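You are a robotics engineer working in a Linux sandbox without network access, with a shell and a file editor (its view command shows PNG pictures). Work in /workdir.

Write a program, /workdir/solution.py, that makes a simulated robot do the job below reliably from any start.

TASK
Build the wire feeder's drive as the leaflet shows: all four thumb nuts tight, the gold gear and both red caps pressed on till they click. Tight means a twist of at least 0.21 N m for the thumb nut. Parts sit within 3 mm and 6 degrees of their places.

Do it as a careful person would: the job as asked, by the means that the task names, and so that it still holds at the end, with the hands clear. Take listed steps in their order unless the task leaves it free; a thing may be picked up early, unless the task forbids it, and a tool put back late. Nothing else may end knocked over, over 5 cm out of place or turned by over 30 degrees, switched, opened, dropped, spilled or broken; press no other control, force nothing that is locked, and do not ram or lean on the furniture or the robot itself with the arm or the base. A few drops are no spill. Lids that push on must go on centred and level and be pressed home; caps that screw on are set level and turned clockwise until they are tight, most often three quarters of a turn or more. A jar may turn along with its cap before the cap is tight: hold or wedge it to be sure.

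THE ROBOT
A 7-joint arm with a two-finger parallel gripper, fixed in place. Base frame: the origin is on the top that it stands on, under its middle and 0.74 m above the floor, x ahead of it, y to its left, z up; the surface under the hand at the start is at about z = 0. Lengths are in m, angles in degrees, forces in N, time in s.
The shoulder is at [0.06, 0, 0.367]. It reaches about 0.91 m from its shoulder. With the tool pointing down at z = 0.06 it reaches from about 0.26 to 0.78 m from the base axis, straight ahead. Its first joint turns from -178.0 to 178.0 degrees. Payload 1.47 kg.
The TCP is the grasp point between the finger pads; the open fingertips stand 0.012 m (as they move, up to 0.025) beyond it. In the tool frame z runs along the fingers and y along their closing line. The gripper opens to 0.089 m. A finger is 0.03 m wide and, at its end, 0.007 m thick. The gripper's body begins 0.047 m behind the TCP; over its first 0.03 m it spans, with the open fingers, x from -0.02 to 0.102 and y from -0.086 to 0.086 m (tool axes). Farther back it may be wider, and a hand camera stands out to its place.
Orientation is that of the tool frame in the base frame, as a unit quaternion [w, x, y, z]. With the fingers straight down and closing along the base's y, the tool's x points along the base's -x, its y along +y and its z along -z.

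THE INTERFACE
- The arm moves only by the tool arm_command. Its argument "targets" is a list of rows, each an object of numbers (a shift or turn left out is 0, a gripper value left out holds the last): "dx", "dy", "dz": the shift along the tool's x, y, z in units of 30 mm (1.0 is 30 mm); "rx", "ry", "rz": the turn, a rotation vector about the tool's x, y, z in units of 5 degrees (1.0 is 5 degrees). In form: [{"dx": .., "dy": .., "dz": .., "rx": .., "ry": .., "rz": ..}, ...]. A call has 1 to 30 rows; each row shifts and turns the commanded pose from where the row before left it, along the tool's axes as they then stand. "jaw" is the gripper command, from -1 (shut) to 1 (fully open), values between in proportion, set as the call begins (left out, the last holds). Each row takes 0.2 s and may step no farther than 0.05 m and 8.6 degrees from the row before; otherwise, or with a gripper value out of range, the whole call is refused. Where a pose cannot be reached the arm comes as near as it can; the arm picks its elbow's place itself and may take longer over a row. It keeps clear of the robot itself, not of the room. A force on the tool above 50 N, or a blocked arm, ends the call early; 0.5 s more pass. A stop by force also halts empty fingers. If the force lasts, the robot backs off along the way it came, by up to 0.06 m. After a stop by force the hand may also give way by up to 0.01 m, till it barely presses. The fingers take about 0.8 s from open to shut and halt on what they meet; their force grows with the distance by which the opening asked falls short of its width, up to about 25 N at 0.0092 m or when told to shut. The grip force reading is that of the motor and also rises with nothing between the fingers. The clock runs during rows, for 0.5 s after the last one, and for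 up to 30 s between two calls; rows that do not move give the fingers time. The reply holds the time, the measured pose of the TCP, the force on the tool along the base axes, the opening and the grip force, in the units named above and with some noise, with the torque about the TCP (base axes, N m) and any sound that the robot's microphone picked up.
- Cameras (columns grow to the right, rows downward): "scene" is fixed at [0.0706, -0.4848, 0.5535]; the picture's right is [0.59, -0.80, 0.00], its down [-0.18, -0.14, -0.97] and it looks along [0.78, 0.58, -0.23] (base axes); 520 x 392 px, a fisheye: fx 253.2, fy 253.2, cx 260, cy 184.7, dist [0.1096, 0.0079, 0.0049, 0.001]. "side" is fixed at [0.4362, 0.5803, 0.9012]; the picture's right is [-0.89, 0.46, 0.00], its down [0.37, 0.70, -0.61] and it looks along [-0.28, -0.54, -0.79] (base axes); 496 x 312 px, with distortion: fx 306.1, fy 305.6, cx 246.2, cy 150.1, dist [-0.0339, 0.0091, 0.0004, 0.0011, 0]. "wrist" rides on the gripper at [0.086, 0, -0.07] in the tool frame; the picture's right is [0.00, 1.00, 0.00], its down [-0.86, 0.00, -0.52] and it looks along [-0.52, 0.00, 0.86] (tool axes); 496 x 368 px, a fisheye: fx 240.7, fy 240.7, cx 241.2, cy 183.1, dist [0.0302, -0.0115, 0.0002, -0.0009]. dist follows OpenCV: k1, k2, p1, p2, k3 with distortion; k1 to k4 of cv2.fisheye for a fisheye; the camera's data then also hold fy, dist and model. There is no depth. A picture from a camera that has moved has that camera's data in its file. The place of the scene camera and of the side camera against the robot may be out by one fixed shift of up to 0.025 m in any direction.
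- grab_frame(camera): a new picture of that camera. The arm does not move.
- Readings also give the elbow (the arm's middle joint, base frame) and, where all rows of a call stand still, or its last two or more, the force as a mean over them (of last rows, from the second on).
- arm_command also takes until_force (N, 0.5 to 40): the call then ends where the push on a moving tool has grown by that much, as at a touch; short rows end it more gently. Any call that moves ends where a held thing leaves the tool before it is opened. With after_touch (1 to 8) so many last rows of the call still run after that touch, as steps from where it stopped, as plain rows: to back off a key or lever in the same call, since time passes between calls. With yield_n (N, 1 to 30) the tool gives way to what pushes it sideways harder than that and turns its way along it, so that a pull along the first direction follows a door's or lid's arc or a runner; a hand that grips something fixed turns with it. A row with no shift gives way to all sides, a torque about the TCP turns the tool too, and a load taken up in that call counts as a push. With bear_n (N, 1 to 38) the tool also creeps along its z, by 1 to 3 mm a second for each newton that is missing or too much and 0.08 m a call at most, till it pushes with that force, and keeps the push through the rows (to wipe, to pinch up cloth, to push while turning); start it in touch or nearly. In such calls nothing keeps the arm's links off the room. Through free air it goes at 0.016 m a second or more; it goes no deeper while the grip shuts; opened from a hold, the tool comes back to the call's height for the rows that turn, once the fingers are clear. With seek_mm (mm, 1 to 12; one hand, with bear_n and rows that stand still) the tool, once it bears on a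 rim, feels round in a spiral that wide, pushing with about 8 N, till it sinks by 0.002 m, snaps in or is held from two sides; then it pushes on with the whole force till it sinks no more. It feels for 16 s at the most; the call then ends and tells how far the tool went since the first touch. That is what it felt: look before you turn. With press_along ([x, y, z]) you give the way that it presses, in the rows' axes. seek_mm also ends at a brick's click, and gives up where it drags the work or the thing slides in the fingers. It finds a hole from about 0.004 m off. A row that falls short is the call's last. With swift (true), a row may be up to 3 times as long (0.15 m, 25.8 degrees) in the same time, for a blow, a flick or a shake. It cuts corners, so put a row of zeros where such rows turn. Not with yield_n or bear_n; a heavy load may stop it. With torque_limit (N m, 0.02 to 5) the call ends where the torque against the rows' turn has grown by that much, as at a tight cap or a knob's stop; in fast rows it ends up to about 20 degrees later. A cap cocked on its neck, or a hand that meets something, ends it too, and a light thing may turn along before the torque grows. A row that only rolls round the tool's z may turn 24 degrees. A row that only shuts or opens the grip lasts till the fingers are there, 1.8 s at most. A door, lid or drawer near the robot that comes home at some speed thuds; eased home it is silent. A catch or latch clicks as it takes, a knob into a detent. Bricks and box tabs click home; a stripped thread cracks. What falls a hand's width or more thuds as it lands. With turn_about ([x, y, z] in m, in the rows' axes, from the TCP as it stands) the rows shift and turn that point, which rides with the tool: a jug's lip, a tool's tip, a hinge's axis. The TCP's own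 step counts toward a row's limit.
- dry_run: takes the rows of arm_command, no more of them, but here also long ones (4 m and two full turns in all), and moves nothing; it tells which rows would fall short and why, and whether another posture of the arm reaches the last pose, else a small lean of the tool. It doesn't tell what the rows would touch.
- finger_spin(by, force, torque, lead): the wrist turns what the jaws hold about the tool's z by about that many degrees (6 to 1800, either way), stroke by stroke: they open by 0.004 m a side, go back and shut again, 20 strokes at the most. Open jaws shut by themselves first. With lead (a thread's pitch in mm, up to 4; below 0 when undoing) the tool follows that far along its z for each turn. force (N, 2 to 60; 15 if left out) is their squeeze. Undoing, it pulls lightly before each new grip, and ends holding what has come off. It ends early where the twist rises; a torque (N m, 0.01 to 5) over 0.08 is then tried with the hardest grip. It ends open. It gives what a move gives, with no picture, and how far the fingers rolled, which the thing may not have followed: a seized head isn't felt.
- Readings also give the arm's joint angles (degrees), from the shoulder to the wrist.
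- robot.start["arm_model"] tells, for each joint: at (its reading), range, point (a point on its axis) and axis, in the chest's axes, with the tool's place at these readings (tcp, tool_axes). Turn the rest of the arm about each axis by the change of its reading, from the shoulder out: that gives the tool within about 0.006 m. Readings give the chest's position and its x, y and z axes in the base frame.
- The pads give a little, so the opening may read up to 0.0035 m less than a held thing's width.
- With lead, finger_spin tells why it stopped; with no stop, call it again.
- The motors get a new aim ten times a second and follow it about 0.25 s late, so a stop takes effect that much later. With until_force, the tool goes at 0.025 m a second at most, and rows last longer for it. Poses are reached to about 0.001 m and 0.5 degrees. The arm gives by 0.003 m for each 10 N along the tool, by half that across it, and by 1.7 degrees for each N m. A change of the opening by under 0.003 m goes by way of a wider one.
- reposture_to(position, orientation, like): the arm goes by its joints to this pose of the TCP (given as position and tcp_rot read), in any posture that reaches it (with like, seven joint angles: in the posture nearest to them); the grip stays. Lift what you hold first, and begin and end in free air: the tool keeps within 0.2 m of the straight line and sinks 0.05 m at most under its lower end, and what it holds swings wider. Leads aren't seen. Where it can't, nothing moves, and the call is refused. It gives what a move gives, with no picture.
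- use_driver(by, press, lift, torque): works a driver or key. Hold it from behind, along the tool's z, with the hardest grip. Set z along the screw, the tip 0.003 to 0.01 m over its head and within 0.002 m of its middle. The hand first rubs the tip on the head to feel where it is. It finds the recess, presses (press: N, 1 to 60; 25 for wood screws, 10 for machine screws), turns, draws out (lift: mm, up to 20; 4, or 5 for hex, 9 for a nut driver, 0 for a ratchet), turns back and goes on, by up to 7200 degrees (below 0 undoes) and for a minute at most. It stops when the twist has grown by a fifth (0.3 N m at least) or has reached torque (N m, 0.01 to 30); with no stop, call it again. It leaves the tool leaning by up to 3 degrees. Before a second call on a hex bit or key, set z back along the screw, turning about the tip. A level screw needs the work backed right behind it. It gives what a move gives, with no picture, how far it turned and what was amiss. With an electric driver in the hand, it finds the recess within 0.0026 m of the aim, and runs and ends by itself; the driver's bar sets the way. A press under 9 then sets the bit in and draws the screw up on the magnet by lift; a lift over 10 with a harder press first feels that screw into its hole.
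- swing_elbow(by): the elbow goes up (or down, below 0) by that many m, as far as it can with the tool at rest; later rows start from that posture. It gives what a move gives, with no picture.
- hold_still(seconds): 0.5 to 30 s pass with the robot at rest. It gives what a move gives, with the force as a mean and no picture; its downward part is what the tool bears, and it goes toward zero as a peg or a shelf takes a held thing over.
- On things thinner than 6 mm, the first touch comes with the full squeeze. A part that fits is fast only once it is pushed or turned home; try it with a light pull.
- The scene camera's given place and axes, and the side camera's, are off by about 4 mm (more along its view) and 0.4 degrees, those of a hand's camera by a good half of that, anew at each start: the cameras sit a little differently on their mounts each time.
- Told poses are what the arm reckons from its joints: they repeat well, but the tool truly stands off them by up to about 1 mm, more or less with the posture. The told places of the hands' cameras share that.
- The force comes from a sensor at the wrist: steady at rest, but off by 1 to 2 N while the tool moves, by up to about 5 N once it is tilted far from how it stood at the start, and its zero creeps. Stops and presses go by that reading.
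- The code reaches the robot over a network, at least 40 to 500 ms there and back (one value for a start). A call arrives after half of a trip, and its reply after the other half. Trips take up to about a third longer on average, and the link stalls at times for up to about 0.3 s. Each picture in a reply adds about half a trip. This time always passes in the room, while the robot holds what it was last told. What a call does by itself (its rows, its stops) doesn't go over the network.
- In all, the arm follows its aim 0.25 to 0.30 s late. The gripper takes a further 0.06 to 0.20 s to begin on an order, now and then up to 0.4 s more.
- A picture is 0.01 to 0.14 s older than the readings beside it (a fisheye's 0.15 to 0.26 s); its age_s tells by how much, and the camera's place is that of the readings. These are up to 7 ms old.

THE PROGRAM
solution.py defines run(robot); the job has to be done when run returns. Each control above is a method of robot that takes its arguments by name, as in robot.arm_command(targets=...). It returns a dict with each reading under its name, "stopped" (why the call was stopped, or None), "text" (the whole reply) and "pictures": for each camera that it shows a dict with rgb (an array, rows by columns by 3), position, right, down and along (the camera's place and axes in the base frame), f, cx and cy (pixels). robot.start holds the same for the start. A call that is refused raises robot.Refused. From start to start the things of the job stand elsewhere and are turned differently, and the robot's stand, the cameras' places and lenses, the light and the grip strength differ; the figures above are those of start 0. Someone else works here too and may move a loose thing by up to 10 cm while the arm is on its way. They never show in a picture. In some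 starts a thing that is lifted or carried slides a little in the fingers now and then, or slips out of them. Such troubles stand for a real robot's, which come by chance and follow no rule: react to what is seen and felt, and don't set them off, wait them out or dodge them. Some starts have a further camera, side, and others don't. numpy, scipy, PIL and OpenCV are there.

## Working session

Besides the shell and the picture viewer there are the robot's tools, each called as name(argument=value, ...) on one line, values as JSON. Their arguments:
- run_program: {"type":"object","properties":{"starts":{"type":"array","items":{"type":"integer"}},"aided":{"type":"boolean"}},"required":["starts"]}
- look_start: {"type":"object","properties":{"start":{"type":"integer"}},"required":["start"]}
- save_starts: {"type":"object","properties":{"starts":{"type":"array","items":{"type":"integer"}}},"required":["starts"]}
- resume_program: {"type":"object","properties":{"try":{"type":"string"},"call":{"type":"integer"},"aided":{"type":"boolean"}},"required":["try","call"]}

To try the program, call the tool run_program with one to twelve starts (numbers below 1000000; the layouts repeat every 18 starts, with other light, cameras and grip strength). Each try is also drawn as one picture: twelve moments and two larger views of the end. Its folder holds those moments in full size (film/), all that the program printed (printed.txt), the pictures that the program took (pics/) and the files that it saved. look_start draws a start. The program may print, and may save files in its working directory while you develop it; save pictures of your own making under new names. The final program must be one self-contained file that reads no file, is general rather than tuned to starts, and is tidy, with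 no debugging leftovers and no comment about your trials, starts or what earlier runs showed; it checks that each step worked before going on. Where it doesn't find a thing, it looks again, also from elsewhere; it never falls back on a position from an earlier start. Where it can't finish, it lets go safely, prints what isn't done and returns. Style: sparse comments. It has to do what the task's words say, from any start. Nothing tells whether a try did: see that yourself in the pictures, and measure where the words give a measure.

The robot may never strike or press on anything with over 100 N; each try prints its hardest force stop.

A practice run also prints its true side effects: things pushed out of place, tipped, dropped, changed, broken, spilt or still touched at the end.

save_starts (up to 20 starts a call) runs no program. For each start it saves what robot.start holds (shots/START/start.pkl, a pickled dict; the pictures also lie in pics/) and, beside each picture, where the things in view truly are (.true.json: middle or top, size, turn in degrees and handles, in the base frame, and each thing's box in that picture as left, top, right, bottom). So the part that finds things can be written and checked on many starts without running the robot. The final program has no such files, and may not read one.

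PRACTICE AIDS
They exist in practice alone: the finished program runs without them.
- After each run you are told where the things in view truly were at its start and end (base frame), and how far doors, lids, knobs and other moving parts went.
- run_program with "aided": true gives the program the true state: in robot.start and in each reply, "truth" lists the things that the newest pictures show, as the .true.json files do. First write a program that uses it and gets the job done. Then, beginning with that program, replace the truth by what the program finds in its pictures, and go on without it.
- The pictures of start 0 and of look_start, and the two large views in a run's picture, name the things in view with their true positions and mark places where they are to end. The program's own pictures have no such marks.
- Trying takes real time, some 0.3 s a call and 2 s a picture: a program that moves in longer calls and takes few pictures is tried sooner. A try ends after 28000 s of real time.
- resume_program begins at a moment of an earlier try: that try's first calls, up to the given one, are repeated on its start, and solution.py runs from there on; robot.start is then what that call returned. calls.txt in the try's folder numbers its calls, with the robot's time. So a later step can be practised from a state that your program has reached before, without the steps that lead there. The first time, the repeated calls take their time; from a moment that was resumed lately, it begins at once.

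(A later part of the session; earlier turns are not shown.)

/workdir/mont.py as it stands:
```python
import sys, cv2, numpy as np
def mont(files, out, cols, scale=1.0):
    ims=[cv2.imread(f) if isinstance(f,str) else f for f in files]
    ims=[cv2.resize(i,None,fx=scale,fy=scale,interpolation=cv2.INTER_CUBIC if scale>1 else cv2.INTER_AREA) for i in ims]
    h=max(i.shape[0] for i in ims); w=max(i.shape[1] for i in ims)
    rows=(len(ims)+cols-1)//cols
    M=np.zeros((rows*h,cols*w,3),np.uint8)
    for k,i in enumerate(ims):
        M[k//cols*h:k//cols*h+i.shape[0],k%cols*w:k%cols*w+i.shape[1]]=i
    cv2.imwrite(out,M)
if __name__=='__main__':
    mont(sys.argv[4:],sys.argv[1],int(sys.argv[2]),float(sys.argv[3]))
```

```bash
cd /workdir && cat src/c_body.py src/d_view.py
```

```text
# ---------------------------------------------------------------- the robot's body

OPEN = 88.8
SHOULDER = np.array([60.0, 0, 367])
AXES = np.eye(3)[[2, 1, 2, 1, 2, 1, 2]]
LINKS = np.array([[0, 0, 0], [0, 0, 0], [52.5, 0, 293], [-77.5, 0, 342.5], [0, 0, 0], [-76, 0, 246.8], [0, 0, 0]])
LIMITS = np.array([[-175, 175], [-116, 118], [-175, 175], [-3, 181], [-175, 175], [-95, 178], [-175, 175.0]])
STAND = (box(-150, 141, -128, 215, 70, 104) + rod(116, 0, 70) + rod(66, 104, 430, 60)
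         + rod(40, 104, 1000, -105, 175))


def tip(gap):
    """How far the fingertips stand beyond the TCP."""
    return np.sqrt(55 ** 2 - (35.465 - (OPEN - gap) / 2) ** 2) - 30.04


def gripper(gap):
    end, inner = tip(gap), gap / 2
    finger = (box(-15, 15, inner, inner + 7.3, end - 17, end) + box(-15, 15, inner, inner + 12.5, end - 40, end - 17)
              + box(-16, 16, inner, inner + 20, end - 54, end - 40)
              + box(-18, 18, inner + 2, inner + 43, -80, end - 54))
    return finger + finger.at(turn(z=180)) + box(-27, 27, -56, 56, -90, -47)


@lru_cache
def hand_points(gap):
    """Points on the hand's surface, in the tool frame."""
    fingers = gripper(gap)
    rest = (rod(44, -150, -90) + rod(44, -200, -150) + box(-62, -30, -25, 25, -135, -90)
            + box(72, 116, -22, 22, -107, -63) + box(35, 90, -15, 15, -135, -95))
    points = fingers.edges(4)[:, :3]
    return np.vstack([points[points[:, 2] > tip(gap) - 41], fingers.edges(14)[:, :3], *fingers.corners,
                      rest.edges(20)[:, :3], *rest.corners[2:]])


def azimuth(point):
    return atan(point[1] - SHOULDER[1], point[0] - SHOULDER[0])


def radius(point):
    return norm(point[:2] - SHOULDER[:2])


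def polar(bearing, distance, height, twist=0.0, roll=0.0, tilt=0.0):
    """A tool pose round the first joint; at twist 0 the camera stands outward."""
    return (shift(*SHOULDER[:2]) @ turn(z=bearing) @ shift(distance, 0, height)
            @ turn(roll, tilt) @ turn(z=twist) @ DOWN)


def unpolar(pose):
    bearing = azimuth(pose[:3, 3])
    local = turn(z=-bearing) @ pose @ DOWN
    axis = np.array([-local[1, 2], local[0, 2]])
    leaning = axis / max(norm(axis), 1e-9) * atan(norm(axis), local[2, 2])
    return np.array([bearing, radius(pose[:3, 3]), pose[2, 3], heading(turn(*-leaning) @ local), *leaning])


def sweep(start, end, step=45.0, angle=8.0):
    """The poses that lead round the first joint from one set of polar coordinates to another."""
    change = end - start
    length = norm(change[:3] * [np.radians(max(start[1], end[1])), 1, 1])
    leaning = np.radians(max(norm(start[4:]), norm(end[4:])))
    turning = np.hypot(change[0] + change[3], norm(change[4:])) + leaning * (abs(change[0]) + norm(change[4:]) / 2)
    count = int(np.ceil(max(length / step, turning / angle) - 1e-3))
    return [polar(*start + change * (i + 1) / count) for i in range(count)]


def chain(joints):
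    """The tool's pose, and each joint's place and axis."""
    pose, places, axes = shift(*SHOULDER), [], []
    for angle, axis, link in zip(joints, AXES, LINKS):
        places.append(pose[:3, 3])
        axes.append(pose[:3, :3] @ axis)
        pose = pose @ turn(*angle * axis) @ shift(*link)
    return pose @ turn(z=180), np.array(places), np.array(axes)


def track(joints, poses, margin=5.0):
    """The joint angles with which the arm would follow the poses, or None where it can't."""
    path = [np.array(joints, float)]
    for goal in poses:
        joints = path[-1]
        for _ in range(12):
            pose, places, axes = chain(joints)
            error = np.r_[(goal - pose)[:3, 3] / 300, cv2.Rodrigues(goal[:3, :3] @ pose[:3, :3].T)[0][:, 0]]
            if norm(error) < 0.003:
                break
            jacobian = np.hstack([np.cross(axes, pose[:3, 3] - places) / 300, axes])
            joints = joints + np.degrees(jacobian @ np.linalg.solve(jacobian.T @ jacobian + 2e-4 * np.eye(6), error))
        low, high = np.minimum(LIMITS[:, 0] + margin, path[0] - 1), np.maximum(LIMITS[:, 1] - margin, path[0] + 1)
        if norm(error) >= 0.003 or (joints < low).any() or (joints > high).any():
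            return None
        path.append(joints)
    return path


def gate(side, bearing, twist=0.0, lift=0.0):
    """Polar coordinates and joints at which the arm takes up a posture.

    Side 0 has the elbow up. Sides 1 and -1 have it to the left or right, with the wrist
    turned over, which reaches close to the stand.
    """
    if side:
        where, joints = [bearing, 180, 180, 0, 0, 0], [bearing - 76 * side, -29, 58 * side, 160, -143 * side, -43, 130 * side]
    else:
        where, joints = [bearing, 260, 170, 0, 0, 0], [bearing, -24, 0, 170, 0, 34, 0]
    where = np.add(where, [0, 0, lift, twist, 0, 0], dtype=float)
    path = track(np.subtract(joints, [0, 0, 0, 0, 0, 0, twist]).clip(*LIMITS.T), [polar(*where)])
    return where, path[-1] if path and np.abs(path[-1][[0, 6]]).max() < 170 else None


def arm_room(joints, obstacles):
    """The least distance of the arm's links from the obstacles."""
    _, places, _ = chain(joints)
    elbow, wrist = places[3], places[4]
    return obstacles.distance(np.vstack([np.linspace(elbow, wrist, 6), 0.3 * SHOULDER + 0.7 * elbow])).min() - 58


# ---------------------------------------------------------------- pictures

def blur(image, sigma):
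    return cv2.GaussianBlur(image.astype(np.float32), (0, 0), sigma)


def disc(size):
    return cv2.getStructuringElement(cv2.MORPH_ELLIPSE, (2 * int(round(size)) + 1,) * 2)


def sample(image, pixels):
    pixels = np.asarray(pixels, np.float32)
    if pixels.ndim == 2:
        return cv2.remap(image, pixels[None], None, cv2.INTER_LINEAR)[0]
    return cv2.remap(image, pixels, None, cv2.INTER_LINEAR)


class View:
    """A picture of the wrist camera; mount corrects the camera's told pose."""

    def __init__(self, picture, tool, gap, mount):
        self.rgb = np.asarray(picture["rgb"])
        self.focal = np.array([picture["f"], picture.get("fy", picture["f"])])
        self.centre = np.array([picture["cx"], picture["cy"]])
        self.distortion = np.r_[np.asarray(picture["dist"])[3::-1], 1]
        left, _, right = np.linalg.svd(np.array([picture["right"], picture["down"], picture["along"]]).T)
        self.told = shift(*1000 * np.asarray(picture["position"]))
        self.told[:3, :3] = left @ right
        self.tool, self.mount = tool, mount
        self.hand = gripper(gap).at(tool)
        self.smooth = blur(self.rgb, 0.7)
        self.log = np.log(self.smooth + 10)
        red, green, blue = np.moveaxis(self.log, 2, 0)
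        self.tint = np.dstack([red - blue, green - (red + blue) / 2, (red + green + blue) / 3])
        self.pixels = np.dstack(np.meshgrid(np.arange(self.rgb.shape[1]), np.arange(self.rgb.shape[0])))
        self.lit = (norm((self.pixels - self.centre) / self.focal) < 0.98).astype(np.float32)

    @property
    def pose(self):
        return self.told @ self.mount

    @property
    def eye(self):
        return self.pose[:3, 3]

    def lens(self, points):
        off_axis = np.hypot(points[..., 0], points[..., 1]) + 1e-9
        angle = np.arctan2(off_axis, points[..., 2])
        bent = angle * np.polyval(self.distortion, np.minimum(angle, 1.5) ** 2)
        return points[..., :2] * (bent / off_axis)[..., None] * self.focal + self.centre

    def project(self, points):
        return self.lens(apply(inv(self.pose), points))

    def rays(self, pixels):
        flat = (pixels - self.centre) / self.focal
        angle = bent = norm(flat)[..., None] + 1e-9
        for _ in range(4):
            angle = bent / np.polyval(self.distortion, angle ** 2)
        return np.concatenate([flat * np.sin(angle) / bent, np.cos(angle)], -1) @ self.pose[:3, :3].T

    def unblocked(self, shape):
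        """A mask of the pixels that see past the hand and the shape."""
        coarse = self.pixels[::3, ::3] + 1
        far = self.eye + 3000 * self.rays(coarse).reshape(-1, 3)
        hidden = (self.hand + shape).hides(self.eye, far).reshape(coarse.shape[:2])
        hidden = np.kron(hidden, np.ones((3, 3), np.uint8))[:self.lit.shape[0], :self.lit.shape[1]]
        return self.lit * (cv2.dilate(hidden, disc(1)) == 0)

    def outline(self, shape, pose, screen, spacing=4.0):
        """The shape's edges, in its own frame, that this picture shows past the screen."""
        eye = apply(inv(pose), self.eye)
        step = 2 ** round(np.log2(spacing * norm(eye) / self.focal[0]))
        edges = shape.edges(step, eye)
        edges = edges[~shape.core.hides(eye, edges[:, :3])]
        points = apply(pose, edges[:, :3])
        return edges[(sample(self.lit, self.project(points)) > 0.99) & ~(self.hand + screen).hides(self.eye, points)]

    def trace(self, edges, to_camera, reach):
        """Looks across each edge for the picture's own: its pixel, normal and a weight."""
        pixels = self.lens(apply(to_camera, edges[:, :3]))
        along = self.lens(apply(to_camera, edges[:, :3] + 0.1 * edges[:, 3:])) - pixels
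        along /= norm(along)[:, None] + 1e-9
        normals = along[:, ::-1] * [-1, 1]
        offsets = np.arange(-reach - 1, reach + 1.1, 0.5)
        line = pixels[:, None] + normals[:, None] * offsets[:, None]
        profile = sum(sample(self.smooth, line + k * along[:, None]) for k in (-1, 0, 1)) / 3
        slope = norm(profile[:, 2:] - profile[:, :-2]) / (profile.mean((1, 2))[:, None] + 25)
        before, here, after = slope[:, :-2], slope[:, 1:-1], slope[:, 2:]
        peaks = here * (here >= before) * (here >= after)
        best = np.arange(len(peaks)), (peaks * np.exp(-(offsets[2:-2] / reach) ** 2)).argmax(1)
        fine = 0.25 * (before - after)[best] / np.minimum((before - 2 * here + after)[best], -1e-6)
        found = pixels + normals * (offsets[2:-2][best[1]] + np.clip(fine, -0.25, 0.25))[:, None]
        return found, normals, ramp(peaks[best], 0.025, 0.09)


def fit(views, shape, model, spread, reaches, screen=Shape()):
    """Fits a shape's edges. model(x, view) is its pose in the view's camera; x is near zero, within spread.

    Returns x and the share of the edges that the pictures confirm.
    """
    spread = np.asarray(spread, float)
    x, support = np.zeros(len(spread)), 0.0
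    for reach in reaches:
        traces = []
        for view in views:
            edges = view.outline(shape, view.pose @ model(x, view), screen)
            if len(edges):
                traces.append((view, edges[:, :3], *view.trace(edges, model(x, view), reach)))
        if sum(len(t[1]) for t in traces) < 10:
            return x, 0.0

        def misfit(values):
            return np.concatenate([((view.lens(apply(model(values, view), points)) - found) * normals).sum(1)
                                   for view, points, found, normals, _ in traces])

        strength, error = np.concatenate([t[4] for t in traces]), misfit(x)
        slopes = np.array([misfit(x + 0.01 * unit) - error for unit in np.eye(len(x))]).T / 0.01
        for scale in (reach, reach / 2, reach / 4, reach / 4):
            weighted = slopes.T * strength / (1 + (error / scale) ** 2)
            change = -np.linalg.solve(weighted @ slopes + np.diag(spread ** -2), weighted @ error + x / spread ** 2)
            x, error = x + change, error + slopes @ change
        support = np.mean(strength * ramp(np.abs(error), 1.5, 0.5))
    return x, support


def fit_flat(views, shape, pose, reaches, screen=Shape(), spread=(10, 10, 10)):
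    """Fits a shape that may slide and turn on a level surface."""
    def slid(x):
        return shift(*pose[:2, 3] + x[:2]) @ turn(z=x[2]) @ shift(*-pose[:2, 3]) @ pose

    x, support = fit(views, shape, lambda x, view: inv(view.pose) @ slid(x), spread, reaches, screen)
    return slid(x), support


class Grid:
    """A square, level grid of points."""

    def __init__(self, centre, half, cell):
        self.cell, self.count = cell, int(half / cell)
        self.corner = np.asarray(centre[:2]) - self.count * cell
        steps = np.arange(2 * self.count + 1) * cell
        x, y = np.meshgrid(self.corner[0] + steps, self.corner[1] + steps)
        self.height = centre[2]
        self.points = np.dstack([x, y, np.full(x.shape, self.height)])

    def cells(self, points, eye):
        """Where the points appear on the grid from the eye, as column and row."""
        flat = eye[:2] + (points[:, :2] - eye[:2]) * (eye[2] - self.height) / (eye[2] - points[:, 2:])
        return (flat - self.corner) / self.cell

    def blend(self, views, layers, masks):
        """The mean of the views' layers on the grid, favouring steep views, and its weight."""
        total = weights = 0
        for view, layer, mask in zip(views, layers, masks):
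            pixels = view.project(self.points)
            weight = (sample(mask, pixels) > 0.99) * ((view.eye[2] - self.height) / norm(self.points - view.eye)) ** 6
            total, weights = total + (sample(layer, pixels).T * weight.T).T, weights + weight
        return (total.T / (weights.T + 1e-6)).T.astype(np.float32), weights
```

```bash
cd /workdir && cat src/e_scene.py src/f_find.py
```

```text
# ---------------------------------------------------------------- the bench

def bench_tint(views):
    """The bench is the bluest large surface in reach."""
    tints = np.vstack([view.tint[view.unblocked(STAND) > 0][::20] for view in views])
    tint = np.median(tints[tints[:, 0] < np.percentile(tints[:, 0], 20)], 0)
    for _ in range(5):
        tint = tints[(np.abs(tints - tint) < [0.08, 0.03, 0.6]).all(1)].mean(0)
    return tint


def against_bench(view, tint, mask):
    """Each pixel's tint less that of the bench round it."""
    small, usable = view.tint[::4, ::4], mask[::4, ::4]
    ground = tint
    for tolerance in ([0.09, 0.03, 0.7], [0.06, 0.02, 0.4], [0.05, 0.02, 0.3]):
        weight = usable * (np.abs(small - ground) < tolerance).all(2)
        ground = (blur(small * weight[..., None], 7) + 0.002 * tint) / (blur(weight, 7) + 0.002)[..., None]
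    return view.tint - cv2.resize(ground.astype(np.float32), view.tint.shape[1::-1])


def unlike_bench(difference):
    warm, green, light = np.moveaxis(difference, 2, 0)
    return np.maximum.reduce([ramp(warm - 1.5 * np.minimum(green, 0), 0.05, 0.14), ramp(np.abs(green), 0.04, 0.1),
                              ramp(-warm, 0.15, 0.3), ramp(light, 0.2, 0.4)])


def best_match(grid, layer, patches):
    """The pose on the grid at which weighted rectangles (x0, x1, y0, y1, weight) gather the most of the layer."""
    around = Grid((0, 0, 0), 1.3 * np.abs(np.array(patches)[:, :4]).max(), grid.cell).points
    best = -np.inf, None
    for yaw in range(0, 360, 4):
        x, y, _ = np.moveaxis(apply(turn(z=-yaw), around), 2, 0)
        areas = [((x > x0) & (x < x1) & (y > y0) & (y < y1), weight) for x0, x1, y0, y1, weight in patches]
        kernel = sum(area * weight / area.sum() for area, weight in areas)
        _, score, _, (column, row) = cv2.minMaxLoc(cv2.filter2D(layer, -1, kernel, borderType=cv2.BORDER_CONSTANT))
        if score > best[0]:
            best = score, shift(*grid.points[row, column]) @ turn(z=yaw)
    return best


class Bench:
    """The bench and what stays put on it: the plate, the leaflet and other tall things."""

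    def __init__(self, views):
        self.tint = bench_tint(views)
        masks = [view.unblocked(STAND.grown(5)) for view in views]
        differences = [against_bench(view, self.tint, mask) for view, mask in zip(views, masks)]
        unlike = [unlike_bench(difference) for difference in differences]
        grid = self.grid = Grid((*SHOULDER[:2], 0), 1100, 5)
        covered, weight = grid.blend(views, unlike, masks)
        bare = cv2.morphologyEx(np.uint8((covered < 0.7) & (weight > 0)), cv2.MORPH_OPEN, disc(4))
        _, labels, stats, _ = cv2.connectedComponentsWithStats(bare)
        hull = cv2.convexHull(cv2.findNonZero(np.uint8(labels == 1 + stats[1:, cv2.CC_STAT_AREA].argmax())))
        top = cv2.fillConvexPoly(np.zeros_like(bare), hull, 1)
        self.margins = grid.cell * cv2.distanceTransform(top, cv2.DIST_L2, 3)

        raised = Grid((*SHOULDER[:2], PLATE_HEIGHT), 1100, 5)
        bright, _ = raised.blend(views, [np.clip(d[..., 2], -0.4, 0.25) for d in differences], masks)
        _, plate = best_match(raised, np.where(top, bright, 0.15), [
            (-105, 105, -72, 62, 1), (-125, -105, -72, 62, -0.25), (105, 125, -72, 62, -0.25),
            (-105, 105, -92, -72, -0.25), (-105, 105, 62, 82, -0.25), (-18, 18, 65, 120, -0.1)])
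        self.plate, self.plate_support = fit_flat(views, PLATE, plate, (6, 4, 3, 2), STAND)

        covered, _ = grid.blend(views, unlike, [view.unblocked(STAND + self.housing.grown(5)) for view in views])
        _, leaflet = best_match(grid, np.where(top, covered, 0.5), [
            (-212, 212, 0, 50, 1), (-212, 212, -30, 0, -0.6), (-290, -230, -10, 30, -0.2), (230, 290, -10, 30, -0.2)])
        self.leaflet, self.leaflet_support = fit_flat(views, LEAFLET, leaflet, (20, 12, 8, 5, 3), STAND, (40, 40, 10))

        self.tall = LEAFLET.at(self.leaflet) + box(-212, 212, 60, 280, 0, 110).at(self.leaflet)
        covered, _ = grid.blend(views, unlike, [view.unblocked(self.fixed.grown(12)) for view in views])
        depth = grid.cell * cv2.distanceTransform(np.uint8((covered > 0.85) & (self.margins > 15)), cv2.DIST_L2, 5)
        while depth.max() > 45:
            point, size = grid.points[np.unravel_index(depth.argmax(), depth.shape)], depth.max()
            self.tall += rod(size + 14, 0, 60, *point[:2]) + rod(size, 60, 160, *point[:2])
            depth[norm(grid.points - point) + depth < size + 25] = 0

    @property
    def housing(self):
        return (HOUSING + STUDS).at(self.plate)

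    @property
    def fixed(self):
        return STAND + self.housing + self.tall

    def margin(self, points):
        """How far the points lie inside the bench's edge."""
        return sample(self.margins, (np.asarray(points)[..., :2] - self.grid.corner) / self.grid.cell)


# ---------------------------------------------------------------- finding parts

PLAUSIBLE, SURE = 0.35, 0.55


class Sight:
    """A view sorted into the colours of the parts."""

    def __init__(self, view, tint, screen):
        self.view, self.screen = view, screen
        self.mask = view.unblocked(screen)
        difference = against_bench(view, tint, self.mask)
        warm, green, self.light = np.moveaxis(difference, 2, 0).copy()
        self.unlike = unlike_bench(difference)
        self.layers = {"yellow": ramp(green, 0.03, 0.09) * ramp(warm - green, 0.2, 0.32),
                       "green": ramp(green, 0.06, 0.18) * ramp(warm - green, 0.15, 0.05),
                       "red": ramp(-green, 0.1, 0.22) * ramp(warm, 0.3, 0.5),
                       "blue": ramp(-warm, 0.15, 0.35)}
        coloured = cv2.dilate(np.maximum.reduce(list(self.layers.values())), disc(1))
        grey = np.maximum(self.unlike, ramp(-self.light, 0.7, 1.1)) * (1 - coloured)
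        self.layers["black"] = grey * ramp(self.light, 0.2, 0.05)
        metal, creamy = grey * (0.4 + 0.6 * ramp(self.light, -0.4, -0.1)), ramp(blur(green, 1.5), -0.014, 0.002)
        self.layers["steel"] = metal * (1 - 0.4 * creamy)
        self.layers["white"] = metal * (0.6 + 0.4 * creamy)

    def pixel_size(self, point):
        return norm(point - self.view.eye) / self.view.focal[0]

    def seen(self, points):
        return sample(self.mask, self.view.project(points)).mean()

    def worth(self, point):
        steepness = self.view.eye[2] / norm(point - self.view.eye)
        return self.seen(Grid(point, 25, 5).points) ** 3 * steepness / self.pixel_size(point)


class Patch:
    """A sight round a point, laid flat, on which poses are rated at many shifts at once."""

    def __init__(self, sight, grid, colour):
        self.eye, self.grid = sight.view.eye, grid
        pixels = sight.view.project(grid.points)
        mask = sample(sight.mask, pixels)
        own = sample(sight.layers[colour], pixels)
        self.inside = mask * (2 * own - 1)
        self.outside = mask * (1 - own - np.maximum(own, sample(sight.unlike, pixels)))
        self.light = sample(sight.light, pixels)
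        down, right = np.gradient(blur(sample(sight.view.log, pixels), 0.8), axis=(0, 1))
        slopes = np.array([norm(right * np.sin(a) - down * np.cos(a)) for a in np.arange(8) * np.pi / 8])
        slopes = np.maximum(slopes - 0.5 * np.roll(slopes, 4, 0), 0)
        self.edges = (mask * slopes / (slopes + 0.06) + 0.3 * (1 - mask)).astype(np.float32)

    def rate(self, shape, pose, reach):
        """How well the colour and the edges agree, for each shift of up to reach cells."""
        def gather(image, *index):
            windows = np.lib.stride_tricks.sliding_window_view(image, (2 * reach + 1,) * 2, (-2, -1))
            rows, columns = (np.clip(i - reach, 0, windows.shape[-3] - 1) for i in index[-2:])
            return windows[(*index[:-2], rows, columns)].sum(0) / max(len(rows), 1)

        def spread_over(area):
            rows, columns = np.nonzero(area)
            chosen = (np.arange(min(120, len(rows))) * 0.618034 % 1 * len(rows)).astype(int)
            return rows[chosen], columns[chosen]

        eye = apply(inv(pose), self.eye)
        body, hole = np.zeros((2, *self.inside.shape), np.uint8)
        for (own, half, _), corners in zip(shape.solids, shape.corners):
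            hull = cv2.convexHull(np.int32(16 * self.grid.cells(apply(pose, corners), self.eye)))
            is_hole = half[2] == 0 and not shape.core.hides(eye, [own[:3, 3]])[0]
            cv2.fillConvexPoly(hole if is_hole else body, hull, 1, shift=4)
        inside = spread_over(cv2.erode(body, disc(1)) > hole)
        ring = spread_over(cv2.dilate(body, disc(1 + 4 / self.grid.cell)) > body)
        colour = gather(self.inside, *inside) + gather(self.outside, *ring)
        if hole.any():
            colour -= 0.5 * ramp(gather(self.light, *inside) - gather(self.light, *spread_over(hole)), 0.1, -0.1)

        edges = shape.edges(4, eye)
        edges = edges[~shape.core.hides(eye, edges[:, :3])]
        cells = self.grid.cells(apply(pose, edges[:, :3]), self.eye)
        along = self.grid.cells(apply(pose, edges[:, :3] + edges[:, 3:]), self.eye) - cells
        bins = np.rint(atan(along[:, 1], along[:, 0]) / 22.5).astype(int) % 8
        return colour / 2, gather(self.edges, bins, *np.rint(cells.T[::-1]).astype(int))


def identify(sights, point, kinds, fallen=(), floor=0.0):
    """The part, of those kinds, that best explains the pictures near a point."""
    sights = sorted(sights, key=lambda sight: -sight.worth(point))[:3]
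    sights = [sight for sight in sights if sight.worth(point) >= 0.4 * sights[0].worth(point)]
    grid = Grid(point, 85, np.clip(0.7 * sights[0].pixel_size(point), 1.2, 2))
    reach = int(20 / grid.cell)
    patches = {colour: [Patch(sight, grid, colour) for sight in sights] for colour in {kind.colour for kind in kinds}}

    def rating(kind, pose, cells):
        return np.mean([patch.rate(kind.shape, pose, cells) for patch in patches[kind.colour]], 0)

    guesses = []
    for kind in kinds:
        for rest in ((0, 0, 0), *(kind.tipped if kind in fallen else ())):
            best = {}
            for yaw in range(0, 360 if any(rest) else kind.period or 1, 6 if kind is ARM else 12):
                pose = shift(*point[:2], floor) @ turn(z=yaw) @ kind.resting(turn(*rest))
                _, score, _, cell = cv2.minMaxLoc(rating(kind, pose, reach).sum(0))
                if score > best.get(yaw // 90, Thing(kind, pose, -9)).score:
                    best[yaw // 90] = Thing(kind, shift(*(np.array(cell) - reach) * grid.cell) @ pose, score)
            guesses += best.values()
    guesses.sort(key=lambda guess: -guess.score)
    guesses = [guess for guess in guesses[:6] if guess.score > guesses[0].score - 0.15]
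    screen = sights[0].screen.near(point, 150)
    for guess in guesses:
        guess.pose, support = fit_flat([s.view for s in sights], guess.kind.shape, guess.pose, (4, 2.5, 2), screen)
        guess.score = (rating(guess.kind, guess.pose, 0).sum() + support) / 3
    return max(guesses, key=lambda guess: guess.score)


def find_parts(sights, bench, centre, reach, fallen=()):
    """The parts on the bench within reach of the centre."""
    grid = Grid((*centre[:2], 14), reach + 40, 4)
    colours = list(sights[0].layers)
    layers, _ = grid.blend([s.view for s in sights], [np.dstack(list(s.layers.values())) for s in sights],
                           [s.mask for s in sights])
    wanted = (bench.margin(grid.points) > 12) & (norm(grid.points[..., :2] - centre[:2]) < reach)
    seeds = []
    for family in (["red"], ["green"], ["blue"], ["yellow"], ["black", "steel", "white"]):
        strength = blur(layers[..., [colours.index(colour) for colour in family]].max(2), 2)
        peaks = wanted & (strength > 0.3) & (strength >= cv2.dilate(strength, disc(4)))
        seeds += [(family, point) for point in grid.points[peaks][np.argsort(-strength[peaks])[:40]]]
    found = []
    for family, point in seeds:
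        eye = max(sights, key=lambda sight: sight.worth(point)).view.eye
        if union(thing.shape for thing in found if thing.score > SURE).grown(2).hides(eye, [2 * point - eye])[0]:
            continue
        thing = identify(sights, point, [kind for kind in KINDS if kind.colour in family], fallen)
        rivals = [other for other in found if other.shape.distance([thing.middle])[0] < 4]
        if thing.score > max([PLAUSIBLE] + [other.score for other in rivals]):
            found = [other for other in found if other not in rivals] + [thing]
    return found
```

```bash
cd /workdir; cat dev/tl.py; cat solution.py
```

```text
import sys; sys.path[:0]=['/workdir/dev','/workdir']
from sol import *
import pickle,glob,time
from mont import mont
np.set_printoptions(suppress=True,precision=2,linewidth=200)
def toview(l,mount=np.eye(4)):
    T=shift(*1000*l['p']); T[:3,:3]=l['R']
    v=View(l['pic'],T,l.get('gap',88.8),mount); v.truth=l['o'].get('truth',[]); v.tag=l['tag']; return v
def survey(s):
    return [toview(l) for l in pickle.load(open(glob.glob(f'/workdir/runs/00[67]_start{s}/log.pkl')[0],'rb'))]
def draw(view,items,scale=2,screen=Shape()):
    im=cv2.resize(np.ascontiguousarray(view.rgb[...,::-1]),None,fx=scale,fy=scale,interpolation=cv2.INTER_CUBIC)
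    for shape,pose,col in items:
        E=view.outline(shape,pose,screen,2.5) if pose is not None else shape.edges(2,view.eye)
        for u,v in view.project(apply(pose if pose is not None else np.eye(4),E[:,:3])):
            u,v=int((u+.5)*scale),int((v+.5)*scale)
            if 0<=u<im.shape[1] and 0<=v<im.shape[0]: im[v,u]=col; im[v,max(u-1,0)]=col
    return im
NAME={k.name:k for k in KINDS}; NAME['roll cap']=CAP
def truething(t):
    k=NAME[t['name']]; R=turn(z=t['yaw']+(180 if k is OUTLET else 0))
    return Thing(k,shift(*np.array(t['centre'][:2])*1000,t['foot_top_z'][0]*1000)@k.resting(R))
def alltruth(s):
    import json
    T=[]
    for v in survey(s): T+=v.truth
    for g in glob.glob(f'/workdir/shots/{s}/pics/*.true.json'):
        j=json.load(open(g)); T+=j if isinstance(j,list) else j['things']
    out=[]
    for t in T:
        t=truething(t)
        if all(norm(t.middle-o.middle)>10 for o in out): out.append(t)
    return out
def yawof(t): return atan(t.pose[1,0],t.pose[0,0])
def compare(F,T,centre=None,reach=1e9):
    msg=[];E=[];S=[]
    for t in T:
        if centre is not None and norm(t.middle[:2]-centre[:2])>reach: continue
        f=min(F,key=lambda f:norm(f.middle-t.middle),default=None)
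        if f is None or norm(f.middle-t.middle)>20: msg.append(f'MISS {t.kind.name} {t.middle[:2].round()}'); continue
        E.append(norm(f.middle-t.middle)); S.append(f.score)
        if f.kind.name!=t.kind.name: msg.append(f'{t.kind.name}->{f.kind.name} {f.score:.2f}')
        elif t.kind.period:
            e=wrap((yawof(f)-yawof(t))*360/t.kind.period)*t.kind.period/360
            if abs(e)>8: msg.append(f'yaw {t.kind.name} {e:.0f} {f.score:.2f}')
    ex=[f'{f.kind.name} {f.score:.2f}' for f in F if min(norm(f.middle-t.middle) for t in T)>20]
    return 'n=%d/%d err max %.1f score min %.2f med %.2f'%(len(F),len(T),max(E,default=0),min(S,default=0),np.median(S or [0])),msg,'extra',ex
import numpy as np, cv2, pickle, time
from scipy.spatial.transform import Rotation as Rot

def q2R(q): return Rot.from_quat([q[1],q[2],q[3],q[0]]).as_matrix()
def Rz(a): return Rot.from_euler('z',a,degrees=True).as_matrix()
def Ry(a): return Rot.from_euler('y',a,degrees=True).as_matrix()
def Rx(a): return Rot.from_euler('x',a,degrees=True).as_matrix()
DOWN=np.diag([-1.,1,-1])
def down(yaw,pitch=0): return Rz(yaw)@Ry(-pitch)@DOWN

class Cam:
    def __init__(s,p):
        s.rgb=p.get('rgb'); s.p=np.array(p['position'],float)
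        s.R=np.array([p['right'],p['down'],p['along']],float).T
        u,_,vt=np.linalg.svd(s.R); s.R=u@vt
        s.f=np.array([p['f'],p.get('fy',p['f'])]); s.c=np.array([p['cx'],p['cy']]); s.k=np.array(p['dist'],float); s.model=p['model']
    def proj(s,P):
        X=(np.asarray(P,float)-s.p)@s.R
        if s.model=='fisheye':
            r=np.hypot(X[...,0],X[...,1])+1e-12; t=np.arctan2(r,X[...,2]); t2=t*t;k=s.k
            d=t*(1+t2*(k[0]+t2*(k[1]+t2*(k[2]+t2*k[3]))))
            return X[...,:2]*(d/r)[...,None]*s.f+s.c
        x=X[...,:2]/X[...,2:]; r2=(x*x).sum(-1,keepdims=True)
        return x*(1+s.k[0]*r2+s.k[1]*r2*r2)*s.f+s.c
    def ray(s,uv):
        x=(np.asarray(uv,float)-s.c)/s.f; d=np.linalg.norm(x,axis=-1)+1e-12;k=s.k
        if s.model=='fisheye':
            t=d.copy()
            for _ in range(8):
                t2=t*t; t=d/(1+t2*(k[0]+t2*(k[1]+t2*(k[2]+t2*k[3]))))
        else:
            r=d.copy()
            for _ in range(8): r=d/(1+k[0]*r*r+k[1]*r**4)
            t=np.arctan(r)
        v=np.concatenate([x*(np.sin(t)/d)[...,None],np.cos(t)[...,None]],-1)
        return v@s.R.T
    def hit(s,uv,z):
        v=s.ray(uv); return s.p+v*((z-s.p[2])/v[...,2])[...,None]

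def tri(obs):
    A=np.zeros((3,3));b=np.zeros(3)
    for c,uv in obs:
        v=c.ray(uv);M=np.eye(3)-np.outer(v,v);A+=M;b+=M@c.p
    return np.linalg.solve(A,b)

class Arm:
    def __init__(s,robot):
        s.r=robot; s.take(robot.start); s.cp=s.p.copy(); s.cR=s.R.copy(); s.log=[]
    def take(s,o):
        s.o=o; s.p=np.array(o['position'],float); s.R=q2R(o['tcp_rot']); return o
    def rows(s,p0,R0,p1,R1,step=0.04,turn=8):
        rv=Rot.from_matrix(R0.T@R1).as_rotvec(degrees=True)
        n=max(1,int(np.ceil(max(np.linalg.norm(p1-p0)/step,np.linalg.norm(rv)/turn))))
        out=[];R=R0
        for i in range(n):
            d=R.T@(p1-p0)/n/0.03
            out.append(dict(dx=d[0],dy=d[1],dz=d[2],rx=rv[0]/n/5,ry=rv[1]/n/5,rz=rv[2]/n/5))
            R=R@Rot.from_rotvec(rv/n,degrees=True).as_matrix()
        return [{k:float(v) for k,v in r.items()} for r in out]
    def go(s,p,R=None,step=0.04,**kw):
        p=np.array(p,float); R=s.cR if R is None else R
        rows=s.rows(s.p,s.R,p,R,step)
        for i in range(0,len(rows),30):
            s.take(s.r.arm_command(targets=rows[i:i+30],**kw))
        s.cp=p;s.cR=R
        print('go',p.round(4),'err mm',((s.p-p)*1e3).round(1),'deg',Rot.from_matrix(R.T@s.R).as_rotvec(degrees=True).round(2),s.o['stopped'],s.o['joint angles'],s.o['time_s'])
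        return s.o
    def pic(s,tag=''):
        o=s.r.grab_frame(camera='wrist'); p=o['pictures']['wrist']
        s.log.append(dict(tag=tag,pic=p,o={k:v for k,v in o.items() if k!='pictures'},p=s.p,R=s.R))
        return Cam(p)
    def save(s): pickle.dump(s.log,open('log.pkl','wb'))

CAM=np.array([0.086,0,-0.07])
SH=np.array([0.06,0.0])
def wrap(a): return (a+180)%360-180
def azim(p): return np.degrees(np.arctan2(p[1]-SH[1],p[0]-SH[0]))
def tool(yaw,tilt=0):
    # yaw: heading of the camera from the TCP; tilt>0 lowers the camera
    return Rz(yaw)@Ry(tilt)@np.diag([1.,-1,-1])
def split(R):
    z=-R[:,2]; ax=np.cross([0,0,1],z); n=np.linalg.norm(ax)
    rv=ax/max(n,1e-9)*np.arctan2(n,z[2])
    x=Rot.from_rotvec(-rv).apply(R[:,0])
    return np.degrees(np.arctan2(x[1],x[0])),rv
def coords(p,R):
    yaw,rv=split(R); az=azim(p)
    return np.array([az,np.linalg.norm(p[:2]-SH),p[2],wrap(az-yaw),*(Rz(-az)@rv)[:2]])
def uncoords(c):
    p=np.array([SH[0]+c[1]*np.cos(np.radians(c[0])),SH[1]+c[1]*np.sin(np.radians(c[0])),c[2]])
    return p,Rot.from_rotvec(Rz(c[0])@[c[4],c[5],0]).as_matrix()@tool(c[0]-c[3])
def torows(poses):
    rows=[]
    for (p0,R0),(p1,R1) in zip(poses,poses[1:]):
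        d=R0.T@(p1-p0)/0.03; rv=Rot.from_matrix(R0.T@R1).as_rotvec(degrees=True)/5
        rows.append(dict(zip(['dx','dy','dz','rx','ry','rz'],map(float,[*d,*rv]))))
    return rows
def travel(s,p,R,still=0,**kw):
    p=np.array(p,float)
    c0=coords(s.cp,s.cR); c1=coords(p,R)
    q7=s.o['joint angles'][6]; c0[3]=q7+wrap(c0[3]-q7)
    n=1
    while True:
        poses=[uncoords(c0+(c1-c0)*i/n) for i in range(n+1)]
        rows=torows(poses)
        if all(np.linalg.norm([r['dx'],r['dy'],r['dz']])<1.55 and np.linalg.norm([r['rx'],r['ry'],r['rz']])<1.68 for r in rows): break
        n+=1
    rows+=[dict(dx=0.)]*still
    for i in range(0,len(rows),30): s.take(s.r.arm_command(targets=rows[i:i+30],**kw))
    s.cp=p;s.cR=R
    print('tr',p.round(4),'err mm',((s.p-p)*1e3).round(1),'deg',Rot.from_matrix(R.T@s.R).as_rotvec(degrees=True).round(2),s.o['stopped'],s.o['joint angles'],s.o['time_s'])
Arm.travel=travel
import numpy as np
from scipy.spatial.transform import Rotation as Rot
def Rz(a):
    c,s=np.cos(np.radians(a)),np.sin(np.radians(a)); return np.array([[c,-s,0],[s,c,0],[0,0,1.]])
def Ry(a):
    c,s=np.cos(np.radians(a)),np.sin(np.radians(a)); return np.array([[c,0,s],[0,1.,0],[-s,0,c]])
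def wrap(a): return (a+180)%360-180
SHOULDER=np.array([0.06,0,0.367])
UPPER=np.array([0.0525,0,0.293]); FORE=np.array([-0.0775,0,0.3425]); HAND=np.array([-0.076,0,0.2468])
LIMITS=np.array([[-175,175],[-116,118],[-175,175],[-3,181],[-175,175],[-95,178],[-175,175.]])
def fk(q):
    R=Rz(q[0])@Ry(q[1])@Rz(q[2]); e=SHOULDER+R@UPPER
    R=R@Ry(q[3]); w=e+R@FORE
    R=R@Rz(q[4])@Ry(q[5]); p=w+R@HAND
    return p,R@Rz(q[6]+180),e,w
def atan(y,x): return np.degrees(np.arctan2(y,x))
def ik(p,R,step=5):
    out=[]
    a,b=np.linalg.norm(UPPER),np.linalg.norm(FORE)
    for q7 in np.arange(-170,171,step):
        R6=R@Rz(-q7-180); w=p-R6@HAND-SHOULDER
        c=(w@w-a*a-b*b)/(2*a*b)
        if abs(c)>=1: continue
        q4=np.degrees(np.arccos(c))+atan(UPPER[0],UPPER[2])-atan(FORE[0],FORE[2])
        v=Ry(-q4)@UPPER+FORE; u=R6.T@w
        s=-u[1]/v[0]
        if abs(s)>=1: continue
        for q5 in (np.degrees(np.arcsin(s)),wrap(180-np.degrees(np.arcsin(s)))):
            t=Rz(-q5)@v
            q6=wrap(atan(t[0],t[2])-atan(u[0],u[2]))
            R3=R6@Ry(-q6)@Rz(-q5)@Ry(-q4)
            q1,q2,q3=atan(R3[1,2],R3[0,2]),np.degrees(np.arccos(R3[2,2])),atan(R3[2,1],-R3[2,0])
            out+=[[q1,q2,q3,q4,q5,q6,q7],[wrap(q1+180),-q2,wrap(q3+180),q4,q5,q6,q7]]
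    out=np.array(out).reshape(-1,7)
    return out[((out>LIMITS[:,0])&(out<LIMITS[:,1])).all(1)]

def jac_min(q):
    p,R,_,_=fk(q); J=[]
    for i in range(7):
        d=np.array(q,float); d[i]+=0.5
        p2,R2,_,_=fk(d); J.append(np.r_[(p2-p)/0.2,Rot.from_matrix(R2@R.T).as_rotvec()]/np.radians(0.5))
    return np.linalg.svd(np.array(J),compute_uv=False)[-1]
def posture(p,R):
    Q=ik(np.array(p,float),R)
    if not len(Q): return None
    m=np.minimum(Q-LIMITS[:,0],LIMITS[:,1]-Q)
    cost=(np.maximum(0,1-m/[40,30,40,15,35,30,50])**2).sum(1)*10+(wrap(Q[:,0]-azim(p))/40)**2+(Q[:,2]/40)**2+(Q[:,4]/150)**2
    return Q[cost.argmin()]
def fly(s,p,R):
    p=np.array(p,float); q=posture(p,R)
    x,y,z,w=Rot.from_matrix(R).as_quat()
    t0=time.time(); ts=s.o['time_s']
    s.take(s.r.reposture_to(position=p.tolist(),orientation=[w,x,y,z],like=q.tolist()))
    s.cp=p;s.cR=R
    print('fly',p.round(4),'err mm',((s.p-p)*1e3).round(1),'deg',Rot.from_matrix(R.T@s.R).as_rotvec(degrees=True).round(2),s.o['stopped'],s.o['joint angles'],q.round(),round(s.o['time_s']-ts,1),round(time.time()-t0,1))
Arm.fly=fly

def run(robot):
    import contextlib
    a=Arm(robot); F=open('out.txt','w')
    def tr(p,R):
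        a.travel(p,R)
        e=np.linalg.norm(a.p-p); ang=np.degrees(Rot.from_matrix(R.T@a.R).magnitude())
        print('    jac',round(jac_min(a.o['joint angles']),3),a.o.get("joints allow a turn about the tool's z of"),[l for l in a.o['text'].split('\n') if 'short' in l or 'row' in l])
        if e>0.003 or ang>2: a.cp=a.p.copy(); a.cR=a.R.copy()
    def home():
        tr(np.array([0.40,0,0.2]),tool(split(a.cR)[0]*0.8))
        for k in range(2):
            try: a.fly([0.40,0,0.2],tool(0)); break
            except robot.Refused as e: print('refused',e)
    with contextlib.redirect_stdout(F):
        a.go(a.p+[0,0,0.06]); robot.arm_command(targets=[{'dx':0}],jaw=-0.5)
        tr(np.array([0.36,0,0.3]),tool(0))
        for yaw in (0,90,140):
            print('== rows yaw',yaw); home()
            tr(np.array([0.36,0,0.15]),tool(yaw))
            if yaw==0:
                t0=time.time(); print(robot.dry_run(targets=a.rows(a.cp,a.cR,np.array([0.21,0,0.084]),a.cR)),time.time()-t0)
            tr(np.array([0.21,0,0.15]),tool(yaw)); tr(np.array([0.21,0,0.084]),tool(yaw)); tr(np.array([0.21,0,0.15]),tool(yaw))
        for yaw,s in ((90,-1),(0,1)):
            print('== side yaw',yaw,s); home()
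            R=tool(yaw); p=np.array([0.21,0,0.16]); Q=ik(p,R); seed=np.array([-68*s,48,85*s,170,95*s,-48,wrap(-85*s-yaw)])
            q=Q[np.abs(Q-seed).sum(1).argmin()]; print(q.round(),jac_min(q))
            x,y,z,w=Rot.from_matrix(R).as_quat(); t0=time.time()
            try: a.take(robot.reposture_to(position=p.tolist(),orientation=[w,x,y,z],like=q.tolist()))
            except robot.Refused as e: print('refused',e); continue
            a.cp=p;a.cR=R; print(a.o['joint angles'],a.o['time_s'],time.time()-t0)
            tr(np.array([0.21,0,0.084]),R); tr(np.array([0.23,0,0.11]),R)
            for d in (-90,90,-90,90): tr(np.array([0.23,0,0.11]),tool(d))
            tr(np.array([0.40,0,0.15]),R); tr(np.array([0.21,0,0.15]),R)
```

View /workdir/start0/pics/000_side.png

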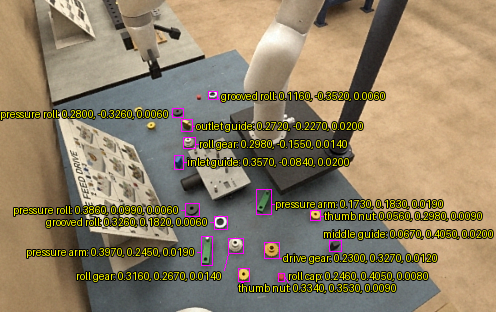

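```bash
cd /workdir && ls dev runs runs/011_start5 | head -150; cat dev/c8.py; cat mont.py
```

```text
dev:
bench.pkl
c4.py
c5.py
c6.py
c7.py
c8.py
cal5.pkl
fit.py
kin.py
m1.py
m2.py
sol.py
t1.py
t2.py
tl.py
x_arm.py
x_base.py

runs:
002_start0
003_start0
004_start0
005_start0
006_start0
006_start1
006_start2
006_start3
006_start4
006_start5
007_start10
007_start11
007_start12
007_start13
007_start14
007_start15
007_start16
007_start17
007_start6
007_start7
007_start8
007_start9
008_start5
010_start5
011_start5
012_start5

runs/011_start5:
calls.txt
film
film.png
log.pkl
out.txt
pics
printed.txt
solution.py
from tl import *
import re
np.set_printoptions(precision=0)
for f,sl in (('runs/011_start5/out.txt',slice(0,44,1)),('runs/012_start5/out.txt',slice(-10,None))):
    Q=[np.array(eval(m.group(1))) for l in open(f) if l[:2] in('tr','go') and (m:=re.search(r'None (\[[^\]]*\])',l))][sl]
    for k,(a,b) in enumerate(zip(Q,Q[1:])):
        t=time.time(); P=track(a,sweep(unpolar(chain(a)[0]),unpolar(chain(b)[0])),-3)
        if '012' in f or k%5==0: print(b,P and P[-1]-b,'%.3f'%(time.time()-t))
for side in (1,-1):
  for tw in (-30,0,90,125):
    w0,j0=gate(0,0,tw*side); w1,j1=gate(side,0,tw*side)
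    if j1 is None: print('none',tw); continue
    P=np.array([chain(j0+(j1-j0)*t)[0][:3,3] for t in np.linspace(0,1,15)])
    print(side,tw,j1,'max x',P[:,0].max().round(),'y',abs(P[:,1]).max().round(),'z',P[:,2].min().round(),P[:,2].max().round())
    if side==1:
      for r,z in ((150,84),(140,30),(230,30),(340,30),(420,30)):
        p=track(j1,sweep(w1,np.array([0,r,z,tw,0,0.]))); print('     ',r,z,p and p[-1])
import sys, cv2, numpy as np
def mont(files, out, cols, scale=1.0):
    ims=[cv2.imread(f) if isinstance(f,str) else f for f in files]
    ims=[cv2.resize(i,None,fx=scale,fy=scale,interpolation=cv2.INTER_CUBIC if scale>1 else cv2.INTER_AREA) for i in ims]
    h=max(i.shape[0] for i in ims); w=max(i.shape[1] for i in ims)
    rows=(len(ims)+cols-1)//cols
    M=np.zeros((rows*h,cols*w,3),np.uint8)
    for k,i in enumerate(ims):
        M[k//cols*h:k//cols*h+i.shape[0],k%cols*w:k%cols*w+i.shape[1]]=i
    cv2.imwrite(out,M)
if __name__=='__main__':
    mont(sys.argv[4:],sys.argv[1],int(sys.argv[2]),float(sys.argv[3]))
```

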